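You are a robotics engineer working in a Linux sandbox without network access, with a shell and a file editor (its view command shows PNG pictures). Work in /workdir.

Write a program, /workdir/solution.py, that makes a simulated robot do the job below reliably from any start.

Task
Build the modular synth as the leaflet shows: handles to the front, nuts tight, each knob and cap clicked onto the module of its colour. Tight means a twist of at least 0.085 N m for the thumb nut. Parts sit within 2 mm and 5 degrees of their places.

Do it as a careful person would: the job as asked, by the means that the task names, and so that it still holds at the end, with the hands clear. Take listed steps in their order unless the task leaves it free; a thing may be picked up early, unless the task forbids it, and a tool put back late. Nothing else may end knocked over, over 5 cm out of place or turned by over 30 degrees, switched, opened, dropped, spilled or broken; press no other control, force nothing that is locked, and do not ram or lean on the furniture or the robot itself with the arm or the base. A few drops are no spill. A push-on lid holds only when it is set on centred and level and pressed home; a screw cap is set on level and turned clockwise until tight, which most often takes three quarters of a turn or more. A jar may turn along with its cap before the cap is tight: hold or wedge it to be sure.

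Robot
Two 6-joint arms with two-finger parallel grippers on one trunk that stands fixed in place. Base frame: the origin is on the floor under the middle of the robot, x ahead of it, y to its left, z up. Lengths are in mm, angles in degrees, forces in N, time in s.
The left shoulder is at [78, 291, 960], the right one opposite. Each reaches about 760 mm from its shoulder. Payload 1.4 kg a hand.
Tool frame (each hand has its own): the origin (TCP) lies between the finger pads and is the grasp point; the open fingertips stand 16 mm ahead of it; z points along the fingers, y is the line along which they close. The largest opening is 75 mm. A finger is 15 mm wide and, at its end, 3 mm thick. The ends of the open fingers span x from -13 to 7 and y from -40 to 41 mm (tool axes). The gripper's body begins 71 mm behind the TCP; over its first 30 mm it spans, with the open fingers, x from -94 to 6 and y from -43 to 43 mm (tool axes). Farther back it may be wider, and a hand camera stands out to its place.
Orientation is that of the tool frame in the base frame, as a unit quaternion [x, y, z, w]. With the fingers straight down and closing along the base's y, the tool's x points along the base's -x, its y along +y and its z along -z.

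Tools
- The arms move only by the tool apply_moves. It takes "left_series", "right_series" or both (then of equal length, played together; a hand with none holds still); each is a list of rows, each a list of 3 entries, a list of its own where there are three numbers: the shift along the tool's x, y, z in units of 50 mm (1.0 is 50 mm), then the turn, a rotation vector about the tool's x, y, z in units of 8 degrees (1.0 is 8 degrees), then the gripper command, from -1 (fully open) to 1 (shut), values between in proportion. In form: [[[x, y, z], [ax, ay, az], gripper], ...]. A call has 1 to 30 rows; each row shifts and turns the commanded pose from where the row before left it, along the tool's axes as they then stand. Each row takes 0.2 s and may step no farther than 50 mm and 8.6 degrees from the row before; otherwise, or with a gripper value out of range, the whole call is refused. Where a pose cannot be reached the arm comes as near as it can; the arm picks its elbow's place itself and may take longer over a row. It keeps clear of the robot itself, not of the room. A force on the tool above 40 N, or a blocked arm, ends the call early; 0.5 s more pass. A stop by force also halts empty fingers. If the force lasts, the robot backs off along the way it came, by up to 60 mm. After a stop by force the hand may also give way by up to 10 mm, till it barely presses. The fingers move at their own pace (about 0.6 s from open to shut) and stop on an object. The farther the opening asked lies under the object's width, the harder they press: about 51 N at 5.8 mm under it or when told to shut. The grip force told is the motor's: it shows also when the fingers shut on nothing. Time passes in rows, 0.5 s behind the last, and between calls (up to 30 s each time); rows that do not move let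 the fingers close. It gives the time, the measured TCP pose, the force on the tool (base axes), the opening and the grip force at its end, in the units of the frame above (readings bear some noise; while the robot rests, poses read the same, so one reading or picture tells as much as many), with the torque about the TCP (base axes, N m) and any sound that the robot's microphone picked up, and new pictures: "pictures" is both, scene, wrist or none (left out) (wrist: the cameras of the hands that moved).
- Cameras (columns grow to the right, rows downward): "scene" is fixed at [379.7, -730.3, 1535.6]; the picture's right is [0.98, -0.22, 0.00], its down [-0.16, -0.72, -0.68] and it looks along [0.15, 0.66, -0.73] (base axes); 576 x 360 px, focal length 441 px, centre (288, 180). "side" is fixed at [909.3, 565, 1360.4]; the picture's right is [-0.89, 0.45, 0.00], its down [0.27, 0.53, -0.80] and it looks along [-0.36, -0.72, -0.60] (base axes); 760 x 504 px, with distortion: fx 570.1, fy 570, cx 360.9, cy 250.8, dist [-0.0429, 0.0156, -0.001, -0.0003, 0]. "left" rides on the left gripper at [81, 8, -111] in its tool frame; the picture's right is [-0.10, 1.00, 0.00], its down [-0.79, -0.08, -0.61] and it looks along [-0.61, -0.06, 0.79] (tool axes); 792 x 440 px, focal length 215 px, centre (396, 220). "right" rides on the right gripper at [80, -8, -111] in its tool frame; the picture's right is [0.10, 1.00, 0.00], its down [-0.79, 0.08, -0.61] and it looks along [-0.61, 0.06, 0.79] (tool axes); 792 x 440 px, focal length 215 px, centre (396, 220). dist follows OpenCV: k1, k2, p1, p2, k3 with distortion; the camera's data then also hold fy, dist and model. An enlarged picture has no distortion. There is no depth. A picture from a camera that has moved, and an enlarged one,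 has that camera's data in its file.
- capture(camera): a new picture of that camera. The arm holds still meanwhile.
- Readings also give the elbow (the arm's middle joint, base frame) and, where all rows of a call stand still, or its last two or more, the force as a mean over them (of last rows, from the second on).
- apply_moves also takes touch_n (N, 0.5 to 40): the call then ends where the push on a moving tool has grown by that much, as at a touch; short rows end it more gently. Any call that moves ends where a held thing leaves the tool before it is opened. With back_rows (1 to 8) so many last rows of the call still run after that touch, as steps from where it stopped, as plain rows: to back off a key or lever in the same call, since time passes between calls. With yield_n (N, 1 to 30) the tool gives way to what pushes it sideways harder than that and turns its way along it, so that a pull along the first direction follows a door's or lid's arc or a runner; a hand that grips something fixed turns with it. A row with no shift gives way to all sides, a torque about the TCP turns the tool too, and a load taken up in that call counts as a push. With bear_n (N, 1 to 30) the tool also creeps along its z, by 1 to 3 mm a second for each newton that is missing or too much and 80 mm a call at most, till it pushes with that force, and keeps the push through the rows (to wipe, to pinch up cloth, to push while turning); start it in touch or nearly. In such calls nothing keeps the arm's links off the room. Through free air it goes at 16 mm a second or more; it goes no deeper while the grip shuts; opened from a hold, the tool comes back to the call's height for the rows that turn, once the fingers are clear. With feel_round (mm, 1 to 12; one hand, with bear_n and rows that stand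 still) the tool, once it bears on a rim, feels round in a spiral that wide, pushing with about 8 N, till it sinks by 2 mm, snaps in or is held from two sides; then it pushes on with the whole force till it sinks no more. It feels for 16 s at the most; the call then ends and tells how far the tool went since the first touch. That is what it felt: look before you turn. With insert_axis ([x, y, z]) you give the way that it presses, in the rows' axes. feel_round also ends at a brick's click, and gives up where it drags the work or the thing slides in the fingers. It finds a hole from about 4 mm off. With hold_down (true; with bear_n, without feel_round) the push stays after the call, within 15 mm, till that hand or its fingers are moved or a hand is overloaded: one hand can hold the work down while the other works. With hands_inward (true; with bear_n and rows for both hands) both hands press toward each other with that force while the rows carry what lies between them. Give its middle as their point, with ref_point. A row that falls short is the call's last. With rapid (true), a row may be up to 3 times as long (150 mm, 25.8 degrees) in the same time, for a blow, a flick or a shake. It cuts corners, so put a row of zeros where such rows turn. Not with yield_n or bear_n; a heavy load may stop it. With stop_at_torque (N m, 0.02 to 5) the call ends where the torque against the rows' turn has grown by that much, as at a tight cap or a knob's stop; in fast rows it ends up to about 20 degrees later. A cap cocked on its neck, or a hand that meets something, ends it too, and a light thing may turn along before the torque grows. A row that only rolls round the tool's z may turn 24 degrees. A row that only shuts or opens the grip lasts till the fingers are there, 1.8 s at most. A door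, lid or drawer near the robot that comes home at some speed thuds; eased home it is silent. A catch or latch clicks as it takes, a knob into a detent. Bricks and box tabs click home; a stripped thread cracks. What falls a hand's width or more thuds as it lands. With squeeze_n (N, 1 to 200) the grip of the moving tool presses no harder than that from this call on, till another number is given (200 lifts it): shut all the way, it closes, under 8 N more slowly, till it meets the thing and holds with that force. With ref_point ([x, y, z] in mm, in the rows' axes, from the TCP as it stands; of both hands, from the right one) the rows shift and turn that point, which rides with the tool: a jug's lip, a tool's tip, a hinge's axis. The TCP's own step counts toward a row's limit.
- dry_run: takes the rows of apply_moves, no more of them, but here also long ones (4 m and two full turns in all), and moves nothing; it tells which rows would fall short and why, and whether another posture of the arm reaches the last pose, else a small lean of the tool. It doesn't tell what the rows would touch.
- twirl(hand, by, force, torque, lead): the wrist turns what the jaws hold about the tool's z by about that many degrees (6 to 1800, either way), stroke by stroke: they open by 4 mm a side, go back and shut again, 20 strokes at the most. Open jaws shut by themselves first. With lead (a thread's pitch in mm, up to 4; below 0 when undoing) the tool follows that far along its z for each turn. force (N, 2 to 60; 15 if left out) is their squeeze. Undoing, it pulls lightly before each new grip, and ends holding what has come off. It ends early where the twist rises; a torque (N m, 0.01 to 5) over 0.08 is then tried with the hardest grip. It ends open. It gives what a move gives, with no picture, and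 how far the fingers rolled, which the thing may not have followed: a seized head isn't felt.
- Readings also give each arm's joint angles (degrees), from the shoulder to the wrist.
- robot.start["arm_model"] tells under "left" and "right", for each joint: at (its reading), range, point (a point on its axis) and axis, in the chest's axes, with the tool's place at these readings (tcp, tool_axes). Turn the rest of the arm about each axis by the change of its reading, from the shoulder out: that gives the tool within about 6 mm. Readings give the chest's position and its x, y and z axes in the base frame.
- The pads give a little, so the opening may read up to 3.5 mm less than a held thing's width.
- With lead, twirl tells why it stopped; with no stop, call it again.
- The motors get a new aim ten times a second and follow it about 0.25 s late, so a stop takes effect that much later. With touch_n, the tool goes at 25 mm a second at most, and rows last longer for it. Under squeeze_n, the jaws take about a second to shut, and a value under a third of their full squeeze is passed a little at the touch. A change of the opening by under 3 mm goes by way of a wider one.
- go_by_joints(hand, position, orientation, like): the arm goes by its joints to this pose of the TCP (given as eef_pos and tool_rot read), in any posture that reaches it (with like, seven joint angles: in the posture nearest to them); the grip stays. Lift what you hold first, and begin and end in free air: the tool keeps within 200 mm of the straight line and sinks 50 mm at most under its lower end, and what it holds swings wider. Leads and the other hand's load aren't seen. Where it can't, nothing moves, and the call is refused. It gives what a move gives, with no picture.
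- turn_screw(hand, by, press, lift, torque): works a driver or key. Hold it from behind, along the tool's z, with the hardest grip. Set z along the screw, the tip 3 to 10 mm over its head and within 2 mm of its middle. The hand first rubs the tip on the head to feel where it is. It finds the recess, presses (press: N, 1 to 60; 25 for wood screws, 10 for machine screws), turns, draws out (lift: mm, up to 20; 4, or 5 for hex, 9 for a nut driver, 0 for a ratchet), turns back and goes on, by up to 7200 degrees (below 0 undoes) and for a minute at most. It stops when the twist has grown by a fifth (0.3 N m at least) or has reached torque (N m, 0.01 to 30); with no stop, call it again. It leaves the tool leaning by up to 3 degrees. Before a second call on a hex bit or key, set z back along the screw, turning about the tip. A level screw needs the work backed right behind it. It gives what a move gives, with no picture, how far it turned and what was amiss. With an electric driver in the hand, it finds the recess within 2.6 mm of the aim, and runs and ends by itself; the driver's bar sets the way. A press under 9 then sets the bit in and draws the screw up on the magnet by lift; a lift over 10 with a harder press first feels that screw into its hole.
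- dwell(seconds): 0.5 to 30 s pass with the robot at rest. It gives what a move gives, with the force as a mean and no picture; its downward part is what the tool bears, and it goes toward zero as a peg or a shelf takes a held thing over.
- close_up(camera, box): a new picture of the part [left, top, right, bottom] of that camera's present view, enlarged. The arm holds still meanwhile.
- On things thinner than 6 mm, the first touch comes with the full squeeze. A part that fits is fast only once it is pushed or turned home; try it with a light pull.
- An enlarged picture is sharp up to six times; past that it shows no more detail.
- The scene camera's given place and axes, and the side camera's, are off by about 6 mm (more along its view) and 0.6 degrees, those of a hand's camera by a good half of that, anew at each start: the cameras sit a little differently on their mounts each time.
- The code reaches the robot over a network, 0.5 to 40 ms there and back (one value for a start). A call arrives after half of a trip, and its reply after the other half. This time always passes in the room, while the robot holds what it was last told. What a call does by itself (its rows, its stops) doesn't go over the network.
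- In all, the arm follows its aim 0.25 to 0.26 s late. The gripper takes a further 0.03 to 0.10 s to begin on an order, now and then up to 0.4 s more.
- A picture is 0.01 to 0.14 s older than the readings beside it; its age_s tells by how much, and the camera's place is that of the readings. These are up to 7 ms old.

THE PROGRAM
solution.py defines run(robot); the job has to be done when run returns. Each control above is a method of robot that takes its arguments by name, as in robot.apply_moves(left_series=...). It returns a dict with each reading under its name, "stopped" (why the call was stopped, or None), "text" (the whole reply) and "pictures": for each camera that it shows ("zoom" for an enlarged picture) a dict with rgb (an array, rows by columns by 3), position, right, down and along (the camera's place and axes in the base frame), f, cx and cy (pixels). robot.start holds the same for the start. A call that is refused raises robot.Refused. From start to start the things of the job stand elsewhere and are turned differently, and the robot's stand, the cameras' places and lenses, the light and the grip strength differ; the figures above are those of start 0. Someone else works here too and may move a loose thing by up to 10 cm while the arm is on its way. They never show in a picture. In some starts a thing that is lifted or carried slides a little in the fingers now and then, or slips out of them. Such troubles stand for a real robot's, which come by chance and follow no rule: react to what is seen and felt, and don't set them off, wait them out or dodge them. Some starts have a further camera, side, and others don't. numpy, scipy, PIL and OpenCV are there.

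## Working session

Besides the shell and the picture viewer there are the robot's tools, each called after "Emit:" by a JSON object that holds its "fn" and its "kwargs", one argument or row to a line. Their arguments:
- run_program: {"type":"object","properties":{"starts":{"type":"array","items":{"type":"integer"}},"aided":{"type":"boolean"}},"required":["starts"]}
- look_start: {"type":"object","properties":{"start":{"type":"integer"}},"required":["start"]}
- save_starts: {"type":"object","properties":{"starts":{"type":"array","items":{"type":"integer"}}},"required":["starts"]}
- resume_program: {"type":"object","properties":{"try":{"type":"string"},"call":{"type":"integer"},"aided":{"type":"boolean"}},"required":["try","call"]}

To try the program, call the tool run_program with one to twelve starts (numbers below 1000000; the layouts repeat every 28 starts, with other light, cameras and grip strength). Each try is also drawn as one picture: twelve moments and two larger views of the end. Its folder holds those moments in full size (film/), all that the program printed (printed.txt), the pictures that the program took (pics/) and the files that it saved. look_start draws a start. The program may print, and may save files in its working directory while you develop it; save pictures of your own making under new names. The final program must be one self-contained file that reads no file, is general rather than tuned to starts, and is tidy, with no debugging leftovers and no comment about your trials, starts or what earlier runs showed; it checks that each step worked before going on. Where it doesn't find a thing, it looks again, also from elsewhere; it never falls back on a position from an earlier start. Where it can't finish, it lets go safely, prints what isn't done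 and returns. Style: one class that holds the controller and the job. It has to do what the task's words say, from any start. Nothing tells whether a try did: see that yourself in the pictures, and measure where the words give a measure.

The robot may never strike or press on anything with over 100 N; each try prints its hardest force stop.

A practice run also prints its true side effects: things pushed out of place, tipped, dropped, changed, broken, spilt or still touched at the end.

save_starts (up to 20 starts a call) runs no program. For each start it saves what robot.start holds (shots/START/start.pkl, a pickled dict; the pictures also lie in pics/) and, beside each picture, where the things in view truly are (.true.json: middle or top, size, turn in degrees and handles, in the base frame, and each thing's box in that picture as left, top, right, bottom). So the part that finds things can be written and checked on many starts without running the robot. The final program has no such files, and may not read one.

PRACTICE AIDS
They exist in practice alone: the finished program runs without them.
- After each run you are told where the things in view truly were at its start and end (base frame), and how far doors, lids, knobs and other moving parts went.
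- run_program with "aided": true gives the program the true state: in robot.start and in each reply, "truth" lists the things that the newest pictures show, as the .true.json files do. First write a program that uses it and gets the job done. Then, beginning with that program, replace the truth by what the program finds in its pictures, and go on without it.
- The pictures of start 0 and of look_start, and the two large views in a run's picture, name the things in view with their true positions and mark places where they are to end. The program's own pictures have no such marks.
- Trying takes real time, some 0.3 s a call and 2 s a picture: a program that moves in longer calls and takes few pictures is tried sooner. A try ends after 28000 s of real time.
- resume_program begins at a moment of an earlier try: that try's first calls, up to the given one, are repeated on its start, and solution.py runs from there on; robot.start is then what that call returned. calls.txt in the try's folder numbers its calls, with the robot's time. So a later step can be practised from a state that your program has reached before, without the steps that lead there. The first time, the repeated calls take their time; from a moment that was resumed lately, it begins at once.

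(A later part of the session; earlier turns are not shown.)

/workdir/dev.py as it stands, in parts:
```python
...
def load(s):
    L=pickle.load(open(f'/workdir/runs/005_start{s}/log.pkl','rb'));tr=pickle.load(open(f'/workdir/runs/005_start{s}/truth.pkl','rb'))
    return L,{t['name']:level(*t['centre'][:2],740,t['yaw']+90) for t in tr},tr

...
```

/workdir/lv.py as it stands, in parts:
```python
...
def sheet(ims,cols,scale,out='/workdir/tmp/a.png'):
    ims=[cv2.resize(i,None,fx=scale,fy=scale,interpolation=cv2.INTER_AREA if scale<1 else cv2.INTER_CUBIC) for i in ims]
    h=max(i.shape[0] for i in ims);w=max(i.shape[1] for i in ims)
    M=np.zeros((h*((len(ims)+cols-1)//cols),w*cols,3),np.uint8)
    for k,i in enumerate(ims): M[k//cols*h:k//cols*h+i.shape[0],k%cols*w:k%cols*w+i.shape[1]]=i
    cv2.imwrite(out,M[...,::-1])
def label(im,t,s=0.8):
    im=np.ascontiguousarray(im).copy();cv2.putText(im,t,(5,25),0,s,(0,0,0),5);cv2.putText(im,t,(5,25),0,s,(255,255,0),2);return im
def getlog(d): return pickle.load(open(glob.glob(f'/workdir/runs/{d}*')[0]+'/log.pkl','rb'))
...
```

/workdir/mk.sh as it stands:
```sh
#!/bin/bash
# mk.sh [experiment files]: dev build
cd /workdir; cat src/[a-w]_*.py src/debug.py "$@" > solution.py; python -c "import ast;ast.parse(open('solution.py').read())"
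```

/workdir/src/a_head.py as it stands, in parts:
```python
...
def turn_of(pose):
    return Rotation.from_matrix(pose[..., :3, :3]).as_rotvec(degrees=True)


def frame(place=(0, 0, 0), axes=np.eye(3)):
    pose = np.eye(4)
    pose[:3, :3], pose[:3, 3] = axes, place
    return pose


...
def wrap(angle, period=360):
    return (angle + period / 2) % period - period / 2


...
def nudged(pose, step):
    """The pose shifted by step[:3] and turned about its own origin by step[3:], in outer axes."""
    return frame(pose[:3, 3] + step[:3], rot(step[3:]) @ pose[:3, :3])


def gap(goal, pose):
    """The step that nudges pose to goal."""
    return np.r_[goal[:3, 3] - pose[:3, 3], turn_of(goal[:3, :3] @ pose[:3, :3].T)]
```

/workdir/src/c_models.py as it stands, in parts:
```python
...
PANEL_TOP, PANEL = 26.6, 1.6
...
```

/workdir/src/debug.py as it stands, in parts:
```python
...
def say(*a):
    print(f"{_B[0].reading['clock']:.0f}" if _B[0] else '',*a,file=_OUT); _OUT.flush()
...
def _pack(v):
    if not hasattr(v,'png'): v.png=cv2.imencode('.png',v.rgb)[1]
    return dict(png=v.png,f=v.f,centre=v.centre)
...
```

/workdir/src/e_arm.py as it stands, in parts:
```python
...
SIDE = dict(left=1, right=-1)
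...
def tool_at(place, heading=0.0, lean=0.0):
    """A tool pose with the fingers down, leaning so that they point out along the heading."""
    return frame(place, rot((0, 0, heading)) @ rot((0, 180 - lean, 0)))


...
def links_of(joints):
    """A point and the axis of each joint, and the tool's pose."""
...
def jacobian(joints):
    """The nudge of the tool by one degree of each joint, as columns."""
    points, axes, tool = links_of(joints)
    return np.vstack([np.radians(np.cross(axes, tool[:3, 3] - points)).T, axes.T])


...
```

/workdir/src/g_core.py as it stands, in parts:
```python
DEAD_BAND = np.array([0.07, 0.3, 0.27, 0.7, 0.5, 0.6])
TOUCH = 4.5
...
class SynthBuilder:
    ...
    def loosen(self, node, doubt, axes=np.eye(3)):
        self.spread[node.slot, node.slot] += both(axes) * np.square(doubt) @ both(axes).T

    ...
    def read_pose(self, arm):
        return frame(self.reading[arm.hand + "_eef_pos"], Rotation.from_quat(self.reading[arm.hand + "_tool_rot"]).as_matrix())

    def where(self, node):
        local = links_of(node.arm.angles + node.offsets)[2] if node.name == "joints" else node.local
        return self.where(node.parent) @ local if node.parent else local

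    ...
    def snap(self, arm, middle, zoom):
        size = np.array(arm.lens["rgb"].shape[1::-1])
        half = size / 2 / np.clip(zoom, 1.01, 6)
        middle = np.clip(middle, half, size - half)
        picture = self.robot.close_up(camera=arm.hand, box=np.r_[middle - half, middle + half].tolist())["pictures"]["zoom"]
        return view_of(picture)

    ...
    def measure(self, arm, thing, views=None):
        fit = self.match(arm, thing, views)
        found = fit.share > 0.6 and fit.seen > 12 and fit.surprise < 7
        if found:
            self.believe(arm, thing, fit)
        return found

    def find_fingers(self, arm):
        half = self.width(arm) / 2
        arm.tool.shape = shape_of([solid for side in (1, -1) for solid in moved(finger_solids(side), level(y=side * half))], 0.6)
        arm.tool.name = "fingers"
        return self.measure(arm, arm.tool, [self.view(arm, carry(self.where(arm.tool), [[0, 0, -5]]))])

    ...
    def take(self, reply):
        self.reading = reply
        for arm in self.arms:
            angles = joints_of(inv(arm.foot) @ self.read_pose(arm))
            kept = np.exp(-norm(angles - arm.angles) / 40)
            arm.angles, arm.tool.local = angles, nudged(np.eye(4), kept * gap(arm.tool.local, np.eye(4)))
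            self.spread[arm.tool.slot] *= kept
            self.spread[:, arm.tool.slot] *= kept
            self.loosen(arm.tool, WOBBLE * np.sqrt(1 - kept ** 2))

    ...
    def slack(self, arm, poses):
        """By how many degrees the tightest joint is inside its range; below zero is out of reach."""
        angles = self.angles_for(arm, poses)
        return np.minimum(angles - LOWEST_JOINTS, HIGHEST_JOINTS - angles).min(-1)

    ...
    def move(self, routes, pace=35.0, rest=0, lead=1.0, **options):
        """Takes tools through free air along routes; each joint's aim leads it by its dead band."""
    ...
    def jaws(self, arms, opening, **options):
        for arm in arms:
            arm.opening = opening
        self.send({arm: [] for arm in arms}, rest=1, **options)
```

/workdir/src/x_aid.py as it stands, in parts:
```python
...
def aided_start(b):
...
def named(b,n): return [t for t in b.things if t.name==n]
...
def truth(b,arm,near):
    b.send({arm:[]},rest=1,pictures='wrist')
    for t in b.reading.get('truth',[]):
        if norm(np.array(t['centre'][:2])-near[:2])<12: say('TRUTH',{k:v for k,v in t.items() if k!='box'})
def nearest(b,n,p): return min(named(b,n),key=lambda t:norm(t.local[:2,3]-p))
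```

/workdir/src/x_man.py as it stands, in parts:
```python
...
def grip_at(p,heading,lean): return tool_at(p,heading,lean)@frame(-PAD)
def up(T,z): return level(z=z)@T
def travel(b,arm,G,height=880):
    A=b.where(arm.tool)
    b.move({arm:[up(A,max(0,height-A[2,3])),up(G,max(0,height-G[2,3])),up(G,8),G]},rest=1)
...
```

```bash
cd /workdir && python lv.py 015 3 0.5 32 33 34.1 35; python - <<'E'
import pickle,numpy as np
np.set_printoptions(precision=2,suppress=True,linewidth=200)
C=pickle.load(open('/workdir/runs/015_start2/calls.pkl','rb'))
for c in C:
    if 86<c['t']<99: print(round(c['t']),c['q'].round(0),c['aim']-c['q'],c['w'])
E
```

```text
87 [18. 66. 37. 65.  1.  8.] [-0.16  0.2  -0.17 -0.48  0.39  0.46] [ 3.7   1.5   1.2  -0.04  0.05 -0.05]
90 [18. 69. 37. 64.  1.  8.] [-0.12  0.58 -0.46 -0.42 -0.41  0.42] [-0.8  -0.2   1.5   0.03  0.06 -0.05]
91 [18. 69. 37. 64.  1.  8.] [-0.15  0.55 -1.02  0.45 -0.48  0.14] [4.9  2.   0.5  0.   0.05 0.  ]
91 [18. 69. 37. 64.  1.  8.] [-0.07  0.35 -0.62  0.72 -0.43 -0.01] [0.6  0.7  0.4  0.03 0.03 0.03]
92 [18. 69. 37. 64.  1.  8.] [-0.05  0.37 -0.65  0.85 -0.24  0.01] [ 0.3  -0.4   0.3   0.08 -0.01  0.05]
93 [18. 69. 37. 64.  1.  8.] [-0.03  0.51 -0.86  1.04 -0.18  0.07] [ 2.5   0.9   0.1   0.03 -0.03  0.02]
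94 [18. 69. 37. 64.  1.  8.] [-0.03  0.39 -0.62  0.92 -0.27  0.02] [-6.3  -1.6  -1.1   0.03 -0.01  0.  ]
94 [18. 69. 37. 64.  1.  8.] [ 0.03  0.43 -0.73  0.87 -0.36 -0.08] [ 6.5   2.1  -0.6  -0.01 -0.04  0.01]
95 [18. 69. 37. 64.  1.  8.] [ 0.11  0.46 -0.83  0.94 -0.44 -0.22] [ 2.1   0.5  -1.6   0.    0.02  0.01]
96 [18. 70. 36. 64.  1.  8.] [-0.06  0.09  0.55  0.38 -0.34 -0.21] [-9.5  -4.    0.5   0.06 -0.05  0.04]
97 [18. 70. 36. 64.  1.  8.] [-0.07 -0.47  1.67 -1.28  0.24  0.01] [-6.6  -1.    0.5  -0.04  0.01  0.01]
98 [18. 70. 37. 63.  1.  8.] [-0.05 -0.44  1.2  -0.95  0.42  0.13] [-2.5  -0.5   0.4  -0.02  0.04  0.01]
```

View /workdir/tmp/a.png

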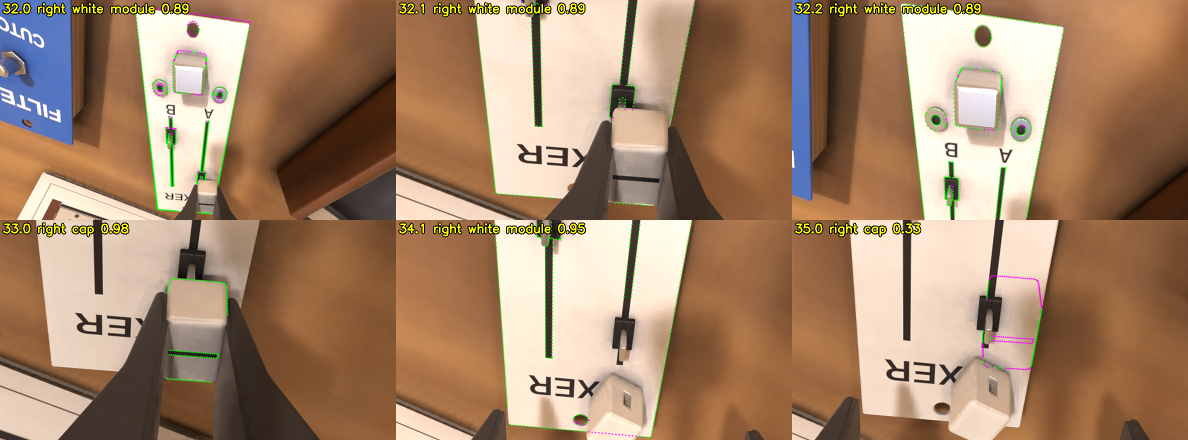

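```bash
cd /workdir
cat > tmp/x7.py <<'E'
def experiment(b):
    aided_start(b);L,R=b.arms;case=b.case
    rng=np.random.default_rng(1)
    for arm,o in ((L,R),(R,L)):
        b.move({o:[tool_at([230,360*o.side,1000],0,15)]})
        G=b.where(case)@tool_at([0,30*arm.side,100],-20*arm.side,18)
        b.move({arm:[up(G,50),G]},rest=1)
        d=np.zeros(6)
        for n in range(36):
            b.loosen(arm.tool,[1.5,1.5,1.5,.4,.4,.4]);b.measure(arm,case)
            d=.7*d+rng.normal(size=6)*[1.5,1.5,1.5,.6,.6,.8]
            b.move({arm:[nudged(G,d)]},pace=3)
E
./mk.sh src/x_aid.py src/x_man.py tmp/x7.py
```

```text
(no output)
```

Emit:
{"fn": "run_program", "kwargs": {
  "starts": [2],
  "aided": true
}}

```text
start 2: the program ran to its end; ended at 137 s after 312 calls; force stops 0; side effects: none; picture: runs/016_start2/film.png
truly, at the start (base frame, mm): synth case middle [475.0, 42.0, 770.0], turned -97.0 degrees; power board middle [326.0, 52.0, 747.0], turned -106.0 degrees; oscillator module middle [535.0, 327.0, 763.0], turned -88.0 degrees; filter module middle [510.0, -260.0, 763.0], turned -86.0 degrees; envelope module middle [500.0, 237.0, 763.0], turned 86.0 degrees; mixer module middle [537.0, -162.0, 763.0], turned -66.0 degrees; thumb nut middle [336.0, -140.0, 747.0], turned 125.0 degrees; thumb nut middle [339.0, 340.0, 747.0], turned 122.0 degrees; thumb nut middle [334.0, 178.0, 747.0], turned 95.0 degrees; thumb nut middle [280.0, 204.0, 747.0], turned 122.0 degrees; knob middle [383.0, -176.0, 748.0], turned -108.0 degrees; knob middle [433.0, -161.0, 748.0], turned -62.0 degrees; knob middle [334.0, -90.0, 748.0], turned -74.0 degrees; knob middle [340.0, 216.0, 748.0], turned 128.0 degrees; knob middle [403.0,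 214.0, 748.0], turned -110.0 degrees; knob middle [406.0, -119.0, 748.0], turned -69.0 degrees
truly, at the end (base frame, mm): synth case middle [475.0, 42.0, 770.0], turned -97.0 degrees; power board middle [326.0, 52.0, 747.0], turned -106.0 degrees; oscillator module middle [535.0, 327.0, 763.0], turned -88.0 degrees; filter module middle [510.0, -260.0, 763.0], turned -86.0 degrees; envelope module middle [500.0, 237.0, 763.0], turned 86.0 degrees; mixer module middle [537.0, -162.0, 763.0], turned -66.0 degrees; thumb nut middle [336.0, -140.0, 747.0], turned 125.0 degrees; thumb nut middle [339.0, 340.0, 747.0], turned 122.0 degrees; thumb nut middle [334.0, 178.0, 747.0], turned 95.0 degrees; thumb nut middle [280.0, 204.0, 747.0], turned 122.0 degrees; knob middle [383.0, -176.0, 748.0], turned -108.0 degrees; knob middle [433.0, -161.0, 748.0], turned -62.0 degrees; knob middle [334.0, -90.0, 748.0], turned -74.0 degrees; knob middle [340.0, 216.0, 748.0], turned 128.0 degrees; knob middle [403.0, 214.0, 748.0], turned -110.0 degrees; knob middle [406.0, -119.0, 748.0], turned -69.0 degrees
```

```bash
cd /workdir && cat > tmp/s4.py <<'E'
exec(open('dev.py').read())
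from scipy.optimize import least_squares
L=getlog('016')[12:]
for h in ('left','right'):
    E=[e for e in L if e['hand']==h]
    e0=E[0];case=e0['cam']@e0['pose'];X=inv(e0['tool'])@e0['cam'];B=e0['tool']@inv(links_of(e0['angles'])[2])
    G=np.array([gap(inv(B)@case@inv(e['pose'])@inv(X),links_of(e['angles'])[2]) for e in E]);G-=G.mean(0)
    J=jacobian(e0['angles']);D=G@inv(J).T;Q=np.array([e['angles'] for e in E]);Q-=Q.mean(0)
    print(h,e0['angles'],'cart sd',G.std(0),'joint sd',D.std(0).round(3))
    for j in (0,4,5):
        print(j,'q',(Q[:,j]*100).round().astype(int));print('  d',(D[:,j]*100).round().astype(int))
    for j in range(6):
        best=[]
        for bl in np.arange(0,.5,.02):
            x=Q[0,j];p=[]
            for q in Q[:,j]: x=np.clip(x,q-bl,q+bl);p.append(x-q)
            best.append(((D[2:,j]-p[2:]).std().round(3),bl))
        print(j,min(best))
E
python tmp/s4.py
```

```text
left [-28.29  45.57  73.57  45.48   1.48  -0.29] cart sd [0.57 0.78 0.54 0.11 0.09 0.17] joint sd [0.12 0.1  0.21 0.21 0.09 0.1 ]
0 q [  45   63   42   13   18  -34  -47  -77  -83    0  -16   15   55   28  -12   18   53   27    5   24   -1    4   11   28  -22  -15  -10   10   23   11   31   -5  -34    6  -70 -102]
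  d [  7 -10  10  12   3  11  10  13  12 -23  -3  -9 -21   6  10 -23 -18  11  12  -7  13   4   1 -11   8  -2   1 -15 -16  -3 -15   7  18 -18   7  15]
4 q [ -17  -80  -58  -10  -19  -26   69  102   79  -24  -15  -64 -130  -97    0    0  -96  -50    1   31   87    1   -7  -63   16   44   22  -28  -51  -31  -42   50  109  -47  118  225]
  d [ -1  -1   1  -8   6   4 -10 -18   6  13  -1  -5  15   5  -4  -3   0   0 -10 -14  -6  11  14   9   3 -15   5   4  20   4  13 -13 -16   3  -3  -9]
5 q [ -44   28   74   57  105  158  170   99   56  -35  -35  -48 -101 -157 -199 -130 -246 -142 -153 -107    6  -53  -22  -47  -54 -113   28   87   70   55  165   38  107  142  149   94]
  d [  0 -16   0  17  -1  -7   0   0   5   2   4   8   0  -3   6 -15 -13   7 -10   6  -8  -9   1  -8  -6 -12  26 -12   4  16   0 -11  13  -1   4  13]
0 (np.float64(0.035), np.float64(0.14))
1 (np.float64(0.103), np.float64(0.0))
2 (np.float64(0.213), np.float64(0.0))
3 (np.float64(0.208), np.float64(0.0))
4 (np.float64(0.068), np.float64(0.06))
5 (np.float64(0.094), np.float64(0.0))
right [ 37.75  56.72  52.52  56.    -7.62 -21.44] cart sd [0.7  0.85 0.54 0.09 0.1  0.14] joint sd [0.12 0.09 0.17 0.17 0.09 0.07]
0 q [ 10  12  35  31  10  21  29  27  25   1 -57 -60 -48 -28 -61 -33 -61 -33  48  16  20  43  24  51  27  12 -38   2 -13 -26   0  -6  10 -18  29   1]
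  d [ -7  -9 -14  -5  15   3  -5  -2  -3  15  12  11  -1 -20  12 -15  11 -13 -14  16  11 -11   7 -11  15  16   8 -12   3  15 -15  -5 -12  15 -18  10]
4 q [   0   -2  -41  -94  -80  -96  -51 -103 -132  -96   64   96   96  100  167  107  113   67  -64  -69  -87  -76  -64  -60  -74  -62   11   36   99  140   49   -1   38   35    8   27]
  d [ -3  -4   6   1 -11   5 -16   8   7  -5 -13   3   5  -1  -5  -3  -7   6   1  -4  18   3  -1   2   7  -4   4 -12 -14 -16  16   4  -8   2  22   9]
5 q [  60  109  117  -47  -95 -114 -110  -71  -80  -87  -82 -104 -101  -50    4   -7  120  124   44   96  103  102   14   25   22  121    5   49  120   65  -74 -129  -79  -36  -13  -24]
  d [  5 -11  -5  -4  -2   6   3 -15   8   5  -1  18   6   6 -10   0   1   3  -7  -6  -2  -5   1 -11  -8   7  -3   5  -4   2  12   5  -6  -3  -7  14]
0 (np.float64(0.028), np.float64(0.12))
1 (np.float64(0.08), np.float64(0.02))
2 (np.float64(0.155), np.float64(0.0))
3 (np.float64(0.169), np.float64(0.0))
4 (np.float64(0.075), np.float64(0.04))
5 (np.float64(0.063), np.float64(0.04))
```

```bash
cd /workdir && python - <<'E'
s=open('src/g_core.py').read()
s=s.replace("DEAD_BAND = np.array([0.07, 0.3, 0.27, 0.7, 0.5, 0.6])","PLAY = np.array([0.12, 0, 0, 0, 0.05, 0.03])\nDEAD_BAND = np.array([0.07, 0.3, 0.27, 0.7, 0.5, 0.6]) + PLAY")
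s=s.replace("""            kept = np.exp""","""            angles = np.clip(arm.angles, angles - PLAY, angles + PLAY)
            kept = 0.85 * np.exp""")
open('src/g_core.py','w').write(s)
E
cat > tmp/x5.py <<'E'
def experiment(b):
    L,R=b.arms;b.move({L:[up(b.where(L.tool),60)]})
    aided_start(b);case=b.case;red=named(b,'red module')[0]
    b.move({R:[tool_at([230,-360,1000],0,15)]})
    for G in (tool_at([400,60,900],-60,10),tool_at([420,100,900],30,30)): b.move({L:[G]},rest=1);b.measure(L,case)
    t=nearest(b,'nut',(545,112));L.opening=26
    G=lambda h,z=0:up(b.where(t),z)@grip_at([0,0,11],h,25)
    travel(b,L,G(30,30));b.measure(L,case);b.measure(L,t);b.move({L:[G(30,15),G(30)]},pace=5)
    mount=inv(frame(b.robot.start['left_eef_pos'],Rotation.from_quat(b.robot.start['left_tool_rot']).as_matrix()))@np.r_[L.lens['position'],1]
    for n,sq in enumerate([12]*20+[12,16,20,25,32,40,60]):
        b.jaws([L],0,squeeze_n=sq);m=17 if n<20 else 4
        b.move({L:[G(30-5.9*k) for k in range(1,m+1)]},rest=4);r=b.reading
        say(f'turn{n}',sq,r['left_contact_force'],r['left_torque'],r['left_grip_width'],r['left_gripper_force'],L.angles[2].round(),(L.aim-L.angles)[5].round(2))
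        b.jaws([L],24)
        b.move({L:[G(30-5.9*k) for k in range(m-1,-1,-1)]})
        if n<6: say('creep',np.array(b.robot.close_up(camera='left',box=[0,0,100,50])['pictures']['zoom']['position'])-(b.read_pose(L)@mount)[:3])
        b.loosen(t,[1,1,.5,0,0,0]);b.measure(L,t);truth(b,L,t.local[:3,3])
    b.move({L:[G(30,40)]},pace=8)
E
./mk.sh src/x_aid.py src/x_man.py tmp/x5.py
```

```text
(no output)
```

Emit:
{"fn": "resume_program", "kwargs": {
  "try": "013_start2",
  "call": 252,
  "aided": true
}}

```text
start 2: the program ran to its end; ended at 617 s after 204 calls; force stops 0; side effects: none; picture: runs/017_start2/film.png
truly, at the start (base frame, mm): synth case middle [475.0, 42.0, 770.0], turned -97.0 degrees; power board middle [326.0, 52.0, 747.0], turned -106.0 degrees; oscillator module middle [535.0, 327.0, 763.0], turned -88.0 degrees; filter module middle [510.0, -260.0, 763.0], turned -86.0 degrees; envelope module middle [500.0, 237.0, 763.0], turned 86.0 degrees; mixer module middle [537.0, -162.0, 763.0], turned -66.0 degrees; thumb nut middle [336.0, -140.0, 747.0], turned 125.0 degrees; thumb nut middle [339.0, 340.0, 747.0], turned 122.0 degrees; thumb nut middle [334.0, 178.0, 747.0], turned 95.0 degrees; thumb nut middle [280.0, 204.0, 747.0], turned 122.0 degrees; knob middle [383.0, -176.0, 748.0], turned -108.0 degrees; knob middle [433.0, -161.0, 748.0], turned -62.0 degrees; knob middle [334.0, -90.0, 748.0], turned -74.0 degrees; knob middle [340.0, 216.0, 748.0], turned 128.0 degrees; knob middle [403.0, 214.0, 748.0], turned -110.0 degrees; knob middle [406.0, -119.0, 748.0], turned -69.0 degrees
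truly, at the end (base frame, mm): synth case middle [475.0, 43.0, 770.0], turned -97.0 degrees; power board middle [476.0, 43.0, 758.0], turned -97.0 degrees; oscillator module middle [485.0, 118.0, 790.0], turned -97.0 degrees; filter module middle [510.0, -260.0, 763.0], turned -86.0 degrees; envelope module middle [500.0, 237.0, 763.0], turned 86.0 degrees; mixer module middle [537.0, -162.0, 763.0], turned -66.0 degrees; thumb nut middle [336.0, -140.0, 747.0], turned 125.0 degrees; thumb nut middle [545.0, 112.0, 801.0], turned 97.0 degrees; thumb nut middle [334.0, 178.0, 747.0], turned 95.0 degrees; thumb nut middle [280.0, 204.0, 747.0], turned 122.0 degrees; knob middle [383.0, -176.0, 748.0], turned -108.0 degrees; knob middle [433.0, -161.0, 748.0], turned -62.0 degrees; knob middle [334.0, -90.0, 748.0], turned -74.0 degrees; knob middle [340.0, 216.0, 748.0], turned 128.0 degrees; knob middle [510.0, 115.0, 804.0], turned -138.0 degrees; knob middle [406.0, -119.0, 748.0], turned -69.0 degrees
```

```bash
cd /workdir && grep -v "#" runs/017*/o.txt | sed -e "s/'size.*'yaw'/yaw/" -e 's/ e \[.*//' -e "s/{'name': 'thumb nut', 'centre'://" -e "s/'tilt.*//" | cut -c1-230
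```

```text
327 turn0 12 [-7.5, 3.3, 0.1] [0.02, 0.04, 0.06] 13.6 11.4 59.0 -0.57
332 creep [ 0.25  0.15 -0.1 ]
333 TRUTH  [545.0, 112.0, 804.0], yaw: 65.0, 
340 turn1 12 [6.3, -0.9, 3.1] [0.06, 0.05, 0.06] 13.6 13.1 58.0 -0.73
345 creep [ 0.4   0.03 -0.01]
346 TRUTH  [545.0, 112.0, 803.0], yaw: -24.0, 
352 turn2 12 [1.7, 0.8, 3.5] [0.01, 0.0, 0.07] 13.6 11.8 58.0 -0.77
357 creep [ 0.21  0.36 -0.22]
358 TRUTH  [545.0, 112.0, 803.0], yaw: -114.0, 
364 turn3 12 [-8.6, 2.0, 0.1] [0.09, 0.01, 0.08] 13.6 11.9 58.0 -0.8
369 creep [-0.05 -0.17  0.33]
370 TRUTH  [545.0, 112.0, 803.0], yaw: 156.0, 
376 turn4 12 [-4.7, 2.3, -0.5] [0.06, -0.04, 0.09] 13.4 12.4 58.0 -0.99
381 creep [ 0.45 -0.44  0.03]
382 TRUTH  [545.0, 112.0, 803.0], yaw: 66.0, 
389 turn5 12 [-8.3, 3.3, 0.0] [0.07, -0.02, 0.06] 13.8 10.1 58.0 -0.96
394 creep [ 0.3   0.11 -0.35]
395 TRUTH  [545.0, 112.0, 803.0], yaw: -24.0, 
401 turn6 12 [-8.8, 2.9, -0.5] [0.07, 0.01, 0.12] 13.7 11.7 58.0 -0.79
407 TRUTH  [545.0, 112.0, 803.0], yaw: -114.0, 
413 turn7 12 [-7.5, 2.6, 0.1] [0.06, -0.08, 0.06] 13.8 9.6 58.0 -0.79
419 TRUTH  [545.0, 112.0, 802.0], yaw: 155.0, 
426 turn8 12 [-8.1, 2.9, 0.1] [0.02, 0.0, 0.09] 13.6 12.8 58.0 -1.0
431 TRUTH  [545.0, 112.0, 802.0], yaw: 66.0, 
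438 turn9 12 [1.7, -0.2, 3.2] [0.03, 0.0, 0.07] 13.5 11.0 58.0 -0.89
444 TRUTH  [545.0, 112.0, 802.0], yaw: -24.0, 
450 turn10 12 [-9.0, 1.7, 0.9] [0.04, -0.08, 0.09] 13.5 11.9 58.0 -0.94
456 TRUTH  [545.0, 112.0, 802.0], yaw: -115.0, 
462 turn11 12 [-6.0, 1.5, 2.3] [0.06, -0.02, 0.08] 13.4 10.9 57.0 -0.93
468 TRUTH  [545.0, 112.0, 802.0], yaw: 153.0, 
475 turn12 12 [-6.1, 2.2, 2.3] [0.01, -0.1, 0.02] 13.7 11.8 58.0 -1.02
480 TRUTH  [545.0, 112.0, 801.0], yaw: 64.0, 
487 turn13 12 [-9.1, 3.0, 0.3] [0.08, -0.1, 0.03] 13.7 11.2 57.0 -0.76
493 TRUTH  [545.0, 112.0, 801.0], yaw: -26.0, 
499 turn14 12 [-1.8, 1.5, 2.0] [0.05, 0.01, 0.08] 13.7 12.7 58.0 -0.96
505 TRUTH  [545.0, 112.0, 801.0], yaw: -114.0, 
512 turn15 12 [-5.1, 1.8, 0.4] [0.01, 0.03, 0.07] 13.5 11.7 58.0 -0.99
517 TRUTH  [545.0, 111.0, 801.0], yaw: 156.0, 
524 turn16 12 [-8.2, 2.0, -0.3] [0.01, -0.07, 0.16] 14.1 10.3 58.0 -1.12
530 TRUTH  [545.0, 111.0, 801.0], yaw: 122.0, 
536 turn17 12 [-8.1, 2.1, 0.0] [0.05, -0.02, 0.17] 13.9 11.6 57.0 -1.1
542 TRUTH  [545.0, 111.0, 801.0], yaw: 120.0, 
548 turn18 12 [-9.1, 1.5, -0.2] [0.05, 0.0, 0.14] 14.1 11.1 58.0 -1.34
554 TRUTH  [545.0, 111.0, 801.0], yaw: 119.0, 
560 turn19 12 [-8.0, 1.3, -0.7] [0.06, 0.04, 0.16] 13.9 11.5 58.0 -1.09
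566 TRUTH  [545.0, 111.0, 801.0], yaw: 118.0, 
570 turn20 12 [6.1, -3.1, -0.1] [0.02, 0.05, 0.13] 14.1 14.1 65.0 -0.89
574 TRUTH  [545.0, 111.0, 801.0], yaw: 118.0, 
578 turn21 16 [6.7, -3.2, 0.7] [0.01, 0.04, 0.16] 14.1 20.2 66.0 -1.02
581 TRUTH  [545.0, 111.0, 801.0], yaw: 117.0, 
585 turn22 20 [7.7, -4.4, 0.2] [0.04, 0.0, 0.15] 14.1 19.3 67.0 -1.02
588 TRUTH  [545.0, 111.0, 801.0], yaw: 116.0, 
592 turn23 25 [-0.2, -1.5, -1.7] [0.08, 0.01, 0.19] 13.6 25.2 66.0 -1.13
596 TRUTH  [545.0, 111.0, 801.0], yaw: 107.0, 
599 turn24 32 [5.5, -3.6, 0.4] [0.05, 0.05, 0.25] 13.4 30.0 66.0 -1.31
602 TRUTH  [545.0, 112.0, 801.0], yaw: 105.0, 
606 turn25 40 [5.8, -2.9, 1.5] [-0.04, -0.05, 0.21] 13.1 32.8 66.0 -1.77
609 TRUTH  [545.0, 112.0, 801.0], yaw: 102.0, 
612 turn26 60 [5.7, -3.2, 0.9] [-0.06, 0.03, 0.23] 12.8 59.1 66.0 -1.24
615 TRUTH  [545.0, 112.0, 801.0], yaw: 97.0, 
```

```bash
cd /workdir
cat > tmp/v3.py <<'E'
exec(open('dev.py').read())
ims=[]
for s in range(14):
    d=pickle.load(open(f'shots/{s}/start.pkl','rb'))
    ims+=[label(d['pictures'][h]['rgb'][:300,100:700],f'{s}{h[0]}') for h in SIDE]
    print(s,d['chest position'],d['left_eef_pos'],d['right_eef_pos'],[ (d['pictures'][h]['f'],d['pictures'][h]['rgb'].shape) for h in SIDE])
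print({k:v for k,v in d['pictures']['left'].items() if k!='rgb'})
sheet(ims,4,.62)
E
python tmp/v3.py
```

```text
0 [0.0, -0.3, 959.9] [297.2, 152.6, 974.8] [265.3, -459.7, 974.8] [(215.2, (440, 792, 3)), (215.2, (440, 792, 3))]
1 [-0.1, -0.1, 960.1] [313.8, 240.0, 974.7] [291.0, -408.8, 972.8] [(215.2, (440, 792, 3)), (215.2, (440, 792, 3))]
2 [0.0, -0.1, 960.0] [271.2, 194.9, 1032.5] [295.7, -401.4, 973.5] [(215.2, (440, 792, 3)), (215.2, (440, 792, 3))]
3 [0.0, 0.2, 960.0] [336.3, 208.3, 975.8] [291.6, -413.3, 974.0] [(215.2, (440, 792, 3)), (215.2, (440, 792, 3))]
4 [0.1, 0.1, 959.8] [247.3, 474.5, 973.0] [309.6, -127.9, 975.0] [(215.2, (440, 792, 3)), (215.2, (440, 792, 3))]
5 [-0.0, -0.0, 959.9] [295.7, 155.6, 1006.5] [260.2, -463.4, 1015.7] [(215.2, (440, 792, 3)), (215.2, (440, 792, 3))]
6 [0.1, 0.0, 960.0] [318.4, 235.1, 975.1] [286.9, -416.8, 971.7] [(215.2, (440, 792, 3)), (215.2, (440, 792, 3))]
7 [0.0, -0.2, 959.9] [298.7, 259.9, 1008.2] [302.1, -386.7, 976.3] [(215.2, (440, 792, 3)), (215.2, (440, 792, 3))]
8 [0.0, -0.2, 960.1] [275.6, 436.4, 973.8] [359.0, -218.1, 975.2] [(215.2, (440, 792, 3)), (215.2, (440, 792, 3))]
9 [0.1, 0.2, 960.1] [304.6, 136.5, 975.1] [274.6, -444.9, 975.0] [(215.2, (440, 792, 3)), (215.2, (440, 792, 3))]
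10 [-0.1, 0.3, 960.0] [295.5, 170.7, 1028.7] [281.7, -425.0, 972.9] [(215.2, (440, 792, 3)), (215.2, (440, 792, 3))]
11 [-0.1, 0.1, 960.0] [341.2, 199.2, 976.2] [289.9, -411.5, 975.2] [(215.2, (440, 792, 3)), (215.2, (440, 792, 3))]
12 [0.0, -0.2, 960.0] [277.5, 437.2, 1010.9] [342.8, -196.1, 975.4] [(215.2, (440, 792, 3)), (215.2, (440, 792, 3))]
13 [0.0, 0.2, 960.0] [328.0, 221.2, 998.9] [284.6, -423.8, 973.3] [(215.2, (440, 792, 3)), (215.2, (440, 792, 3))]
{'position': array([ 247.9,  230.7, 1109.2]), 'right': array([ 0.11,  0.99, -0.01]), 'down': array([ 0.78, -0.08,  0.62]), 'along': array([ 0.61, -0.07, -0.79]), 'f': 215.2, 'cx': 396.0, 'cy': 220.0, 'age_s': 0.049}
```

View /workdir/tmp/a.png

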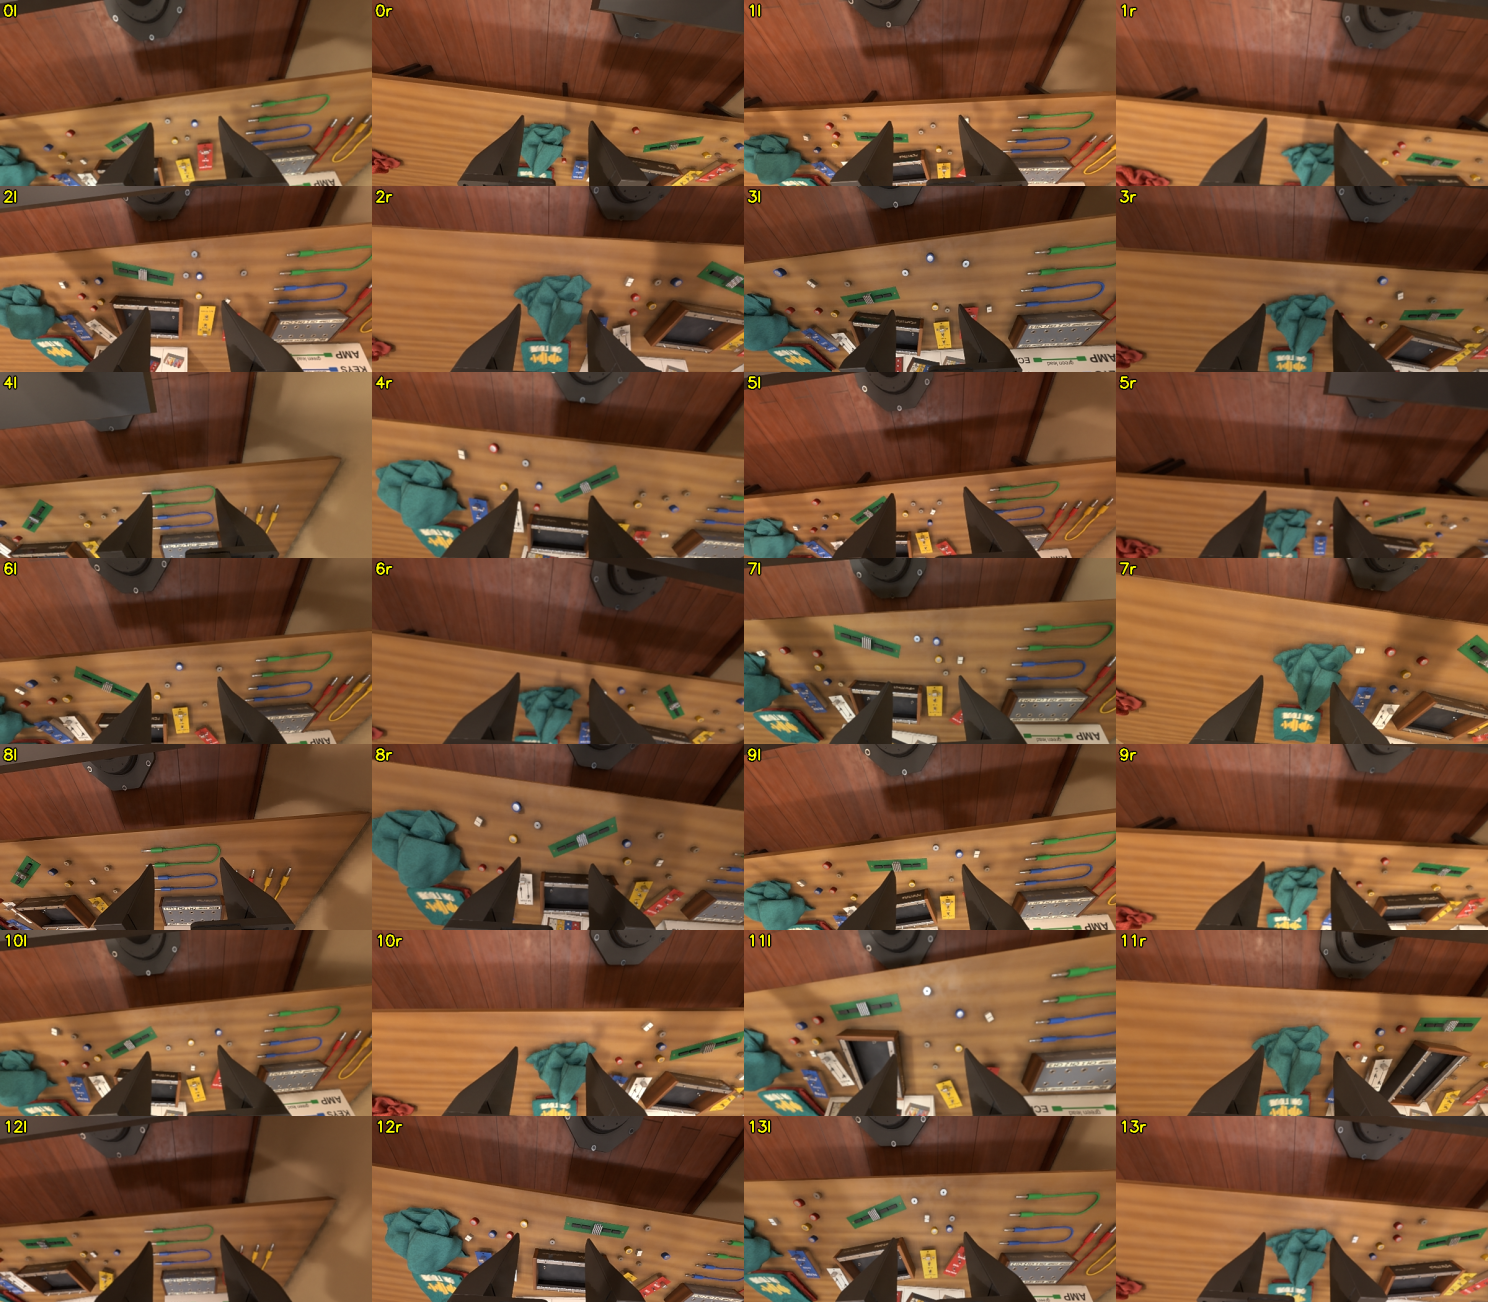

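```bash
cd /workdir && cat >> dev.py <<'E'
import json
def truth_of(s):
    seen={}
    for f in glob.glob(f'/workdir/shots/{s}/**/*.true.json',recursive=True):
        for t in json.load(open(f))['things']: seen[(t['name'],tuple(t['centre']))]=t
    return list(seen.values())
E
cat > tmp/v4.py <<'E'
exec(open('dev.py').read())
for s in range(14):
    T=truth_of(s)
    print(s,len(T),*[f"{t['name'][:4]}({t['centre'][0]:.0f},{t['centre'][1]:.0f},{wrap(t['yaw']+90):.0f})" for t in T if t['size'][0]>30],[t['tilt'] for t in T if t['tilt']])
d=pickle.load(open(f'shots/{s}/start.pkl','rb'));print(list(d['pictures']['left']['right']),d['left_tool_rot'])
E
python tmp/v4.py
```

```text
0 16 synt(627,-70,-6) powe(467,-39,-157) osci(572,205,0) filt(642,-333,4) enve(633,130,5) mixe(653,-254,-4) []
1 16 synt(662,105,7) powe(515,68,-5) osci(670,381,-27) filt(675,-194,14) enve(696,281,2) mixe(674,-87,-2) []
2 16 synt(475,42,-7) powe(326,52,-16) osci(535,327,2) filt(510,-260,4) enve(500,237,176) mixe(537,-162,24) []
3 16 synt(571,35,-13) powe(431,9,5) osci(544,304,1) filt(585,-243,16) enve(592,222,3) mixe(614,-152,3) []
4 16 synt(607,-88,-2) powe(412,-42,-145) osci(612,191,4) filt(541,-357,-8) enve(587,104,4) mixe(536,-247,1) []
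5 16 synt(672,-62,-7) powe(498,-71,28) osci(735,201,25) filt(669,-349,7) enve(669,107,3) mixe(682,-243,4) []
6 16 synt(639,48,-7) powe(447,12,-38) osci(719,318,30) filt(615,-243,10) enve(604,219,1) mixe(602,-156,-2) []
7 16 synt(522,103,-7) powe(318,82,-20) osci(575,377,-38) filt(498,-181,5) enve(520,265,0) mixe(553,-75,6) []
8 16 synt(588,-126,3) powe(408,-144,31) osci(596,189,-17) filt(694,-381,17) enve(573,87,10) mixe(585,-293,2) []
9 16 synt(618,-2,8) powe(428,22,-4) osci(597,262,21) filt(682,-283,-14) enve(620,165,0) mixe(635,-192,8) []
10 16 synt(583,39,-11) powe(400,13,-159) osci(552,316,-17) filt(558,-228,-14) enve(617,219,11) mixe(565,-136,0) []
11 16 synt(486,12,-97) powe(318,28,2) osci(576,341,-7) filt(541,-243,-14) enve(622,228,18) mixe(484,-126,5) []
12 16 synt(583,-125,3) powe(420,-76,179) osci(618,191,-23) filt(608,-396,2) enve(618,64,-27) mixe(592,-323,-2) []
13 16 synt(562,35,11) powe(390,63,-161) osci(562,312,-24) filt(567,-232,-5) enve(571,215,4) mixe(650,-138,-1) []
[np.float64(0.1079), np.float64(0.9942), np.float64(-0.0052)] [0.005, 1.0, -0.003, 0.004]
```

```bash
cd /workdir
cat > tmp/x8.py <<'E'
STATIONS=((320,210,990,0,15),(400,220,950,-60,5),(400,330,950,25,25))
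def experiment(b):
    L,R=b.arms;D=[]
    b.move({a:[tool_at([330,200*a.side,970],0,15)] for a in b.arms},rest=1)
    for w in (70,40,14):
        b.jaws(b.arms,w)
        for a in b.arms: b.find_fingers(a)
    b.jaws(b.arms,2)
    for x,y,z,h,l in STATIONS:
        b.move({a:[tool_at([x,y*a.side,z],h*a.side,l)] for a in b.arms},rest=1)
        T={a.hand:[_pack(b.snap(a,np.array(m),3)) for m in product((146,396,646),(73,205))] for a in b.arms}
        D.append(dict(tiles=T,reading={k:v for k,v in b.reading.items() if k!='pictures'},cams={a.hand:a.camera.local for a in b.arms}))
    pickle.dump((dict(b.robot.start),D),open('survey.pkl','wb'))
    if abs(b.robot.start['left_eef_pos'][0]-341.2)<1:
      for y,l in product((300,100),(12,25,40)):
        for x in (400,350,320,290,260,230):
            G=tool_at([x,y,757],0,l);s=inv(b.read_pose(L))@G
            r=b.robot.dry_run(left_series=[[(s[:3,3]/50).tolist(),(turn_of(s)/8).tolist(),1]])
            say(x,y,l,b.slack(L,G).round(),r['text'][:150].replace('\n','|'))
E
./mk.sh tmp/x8.py
```

```text
(no output)
```

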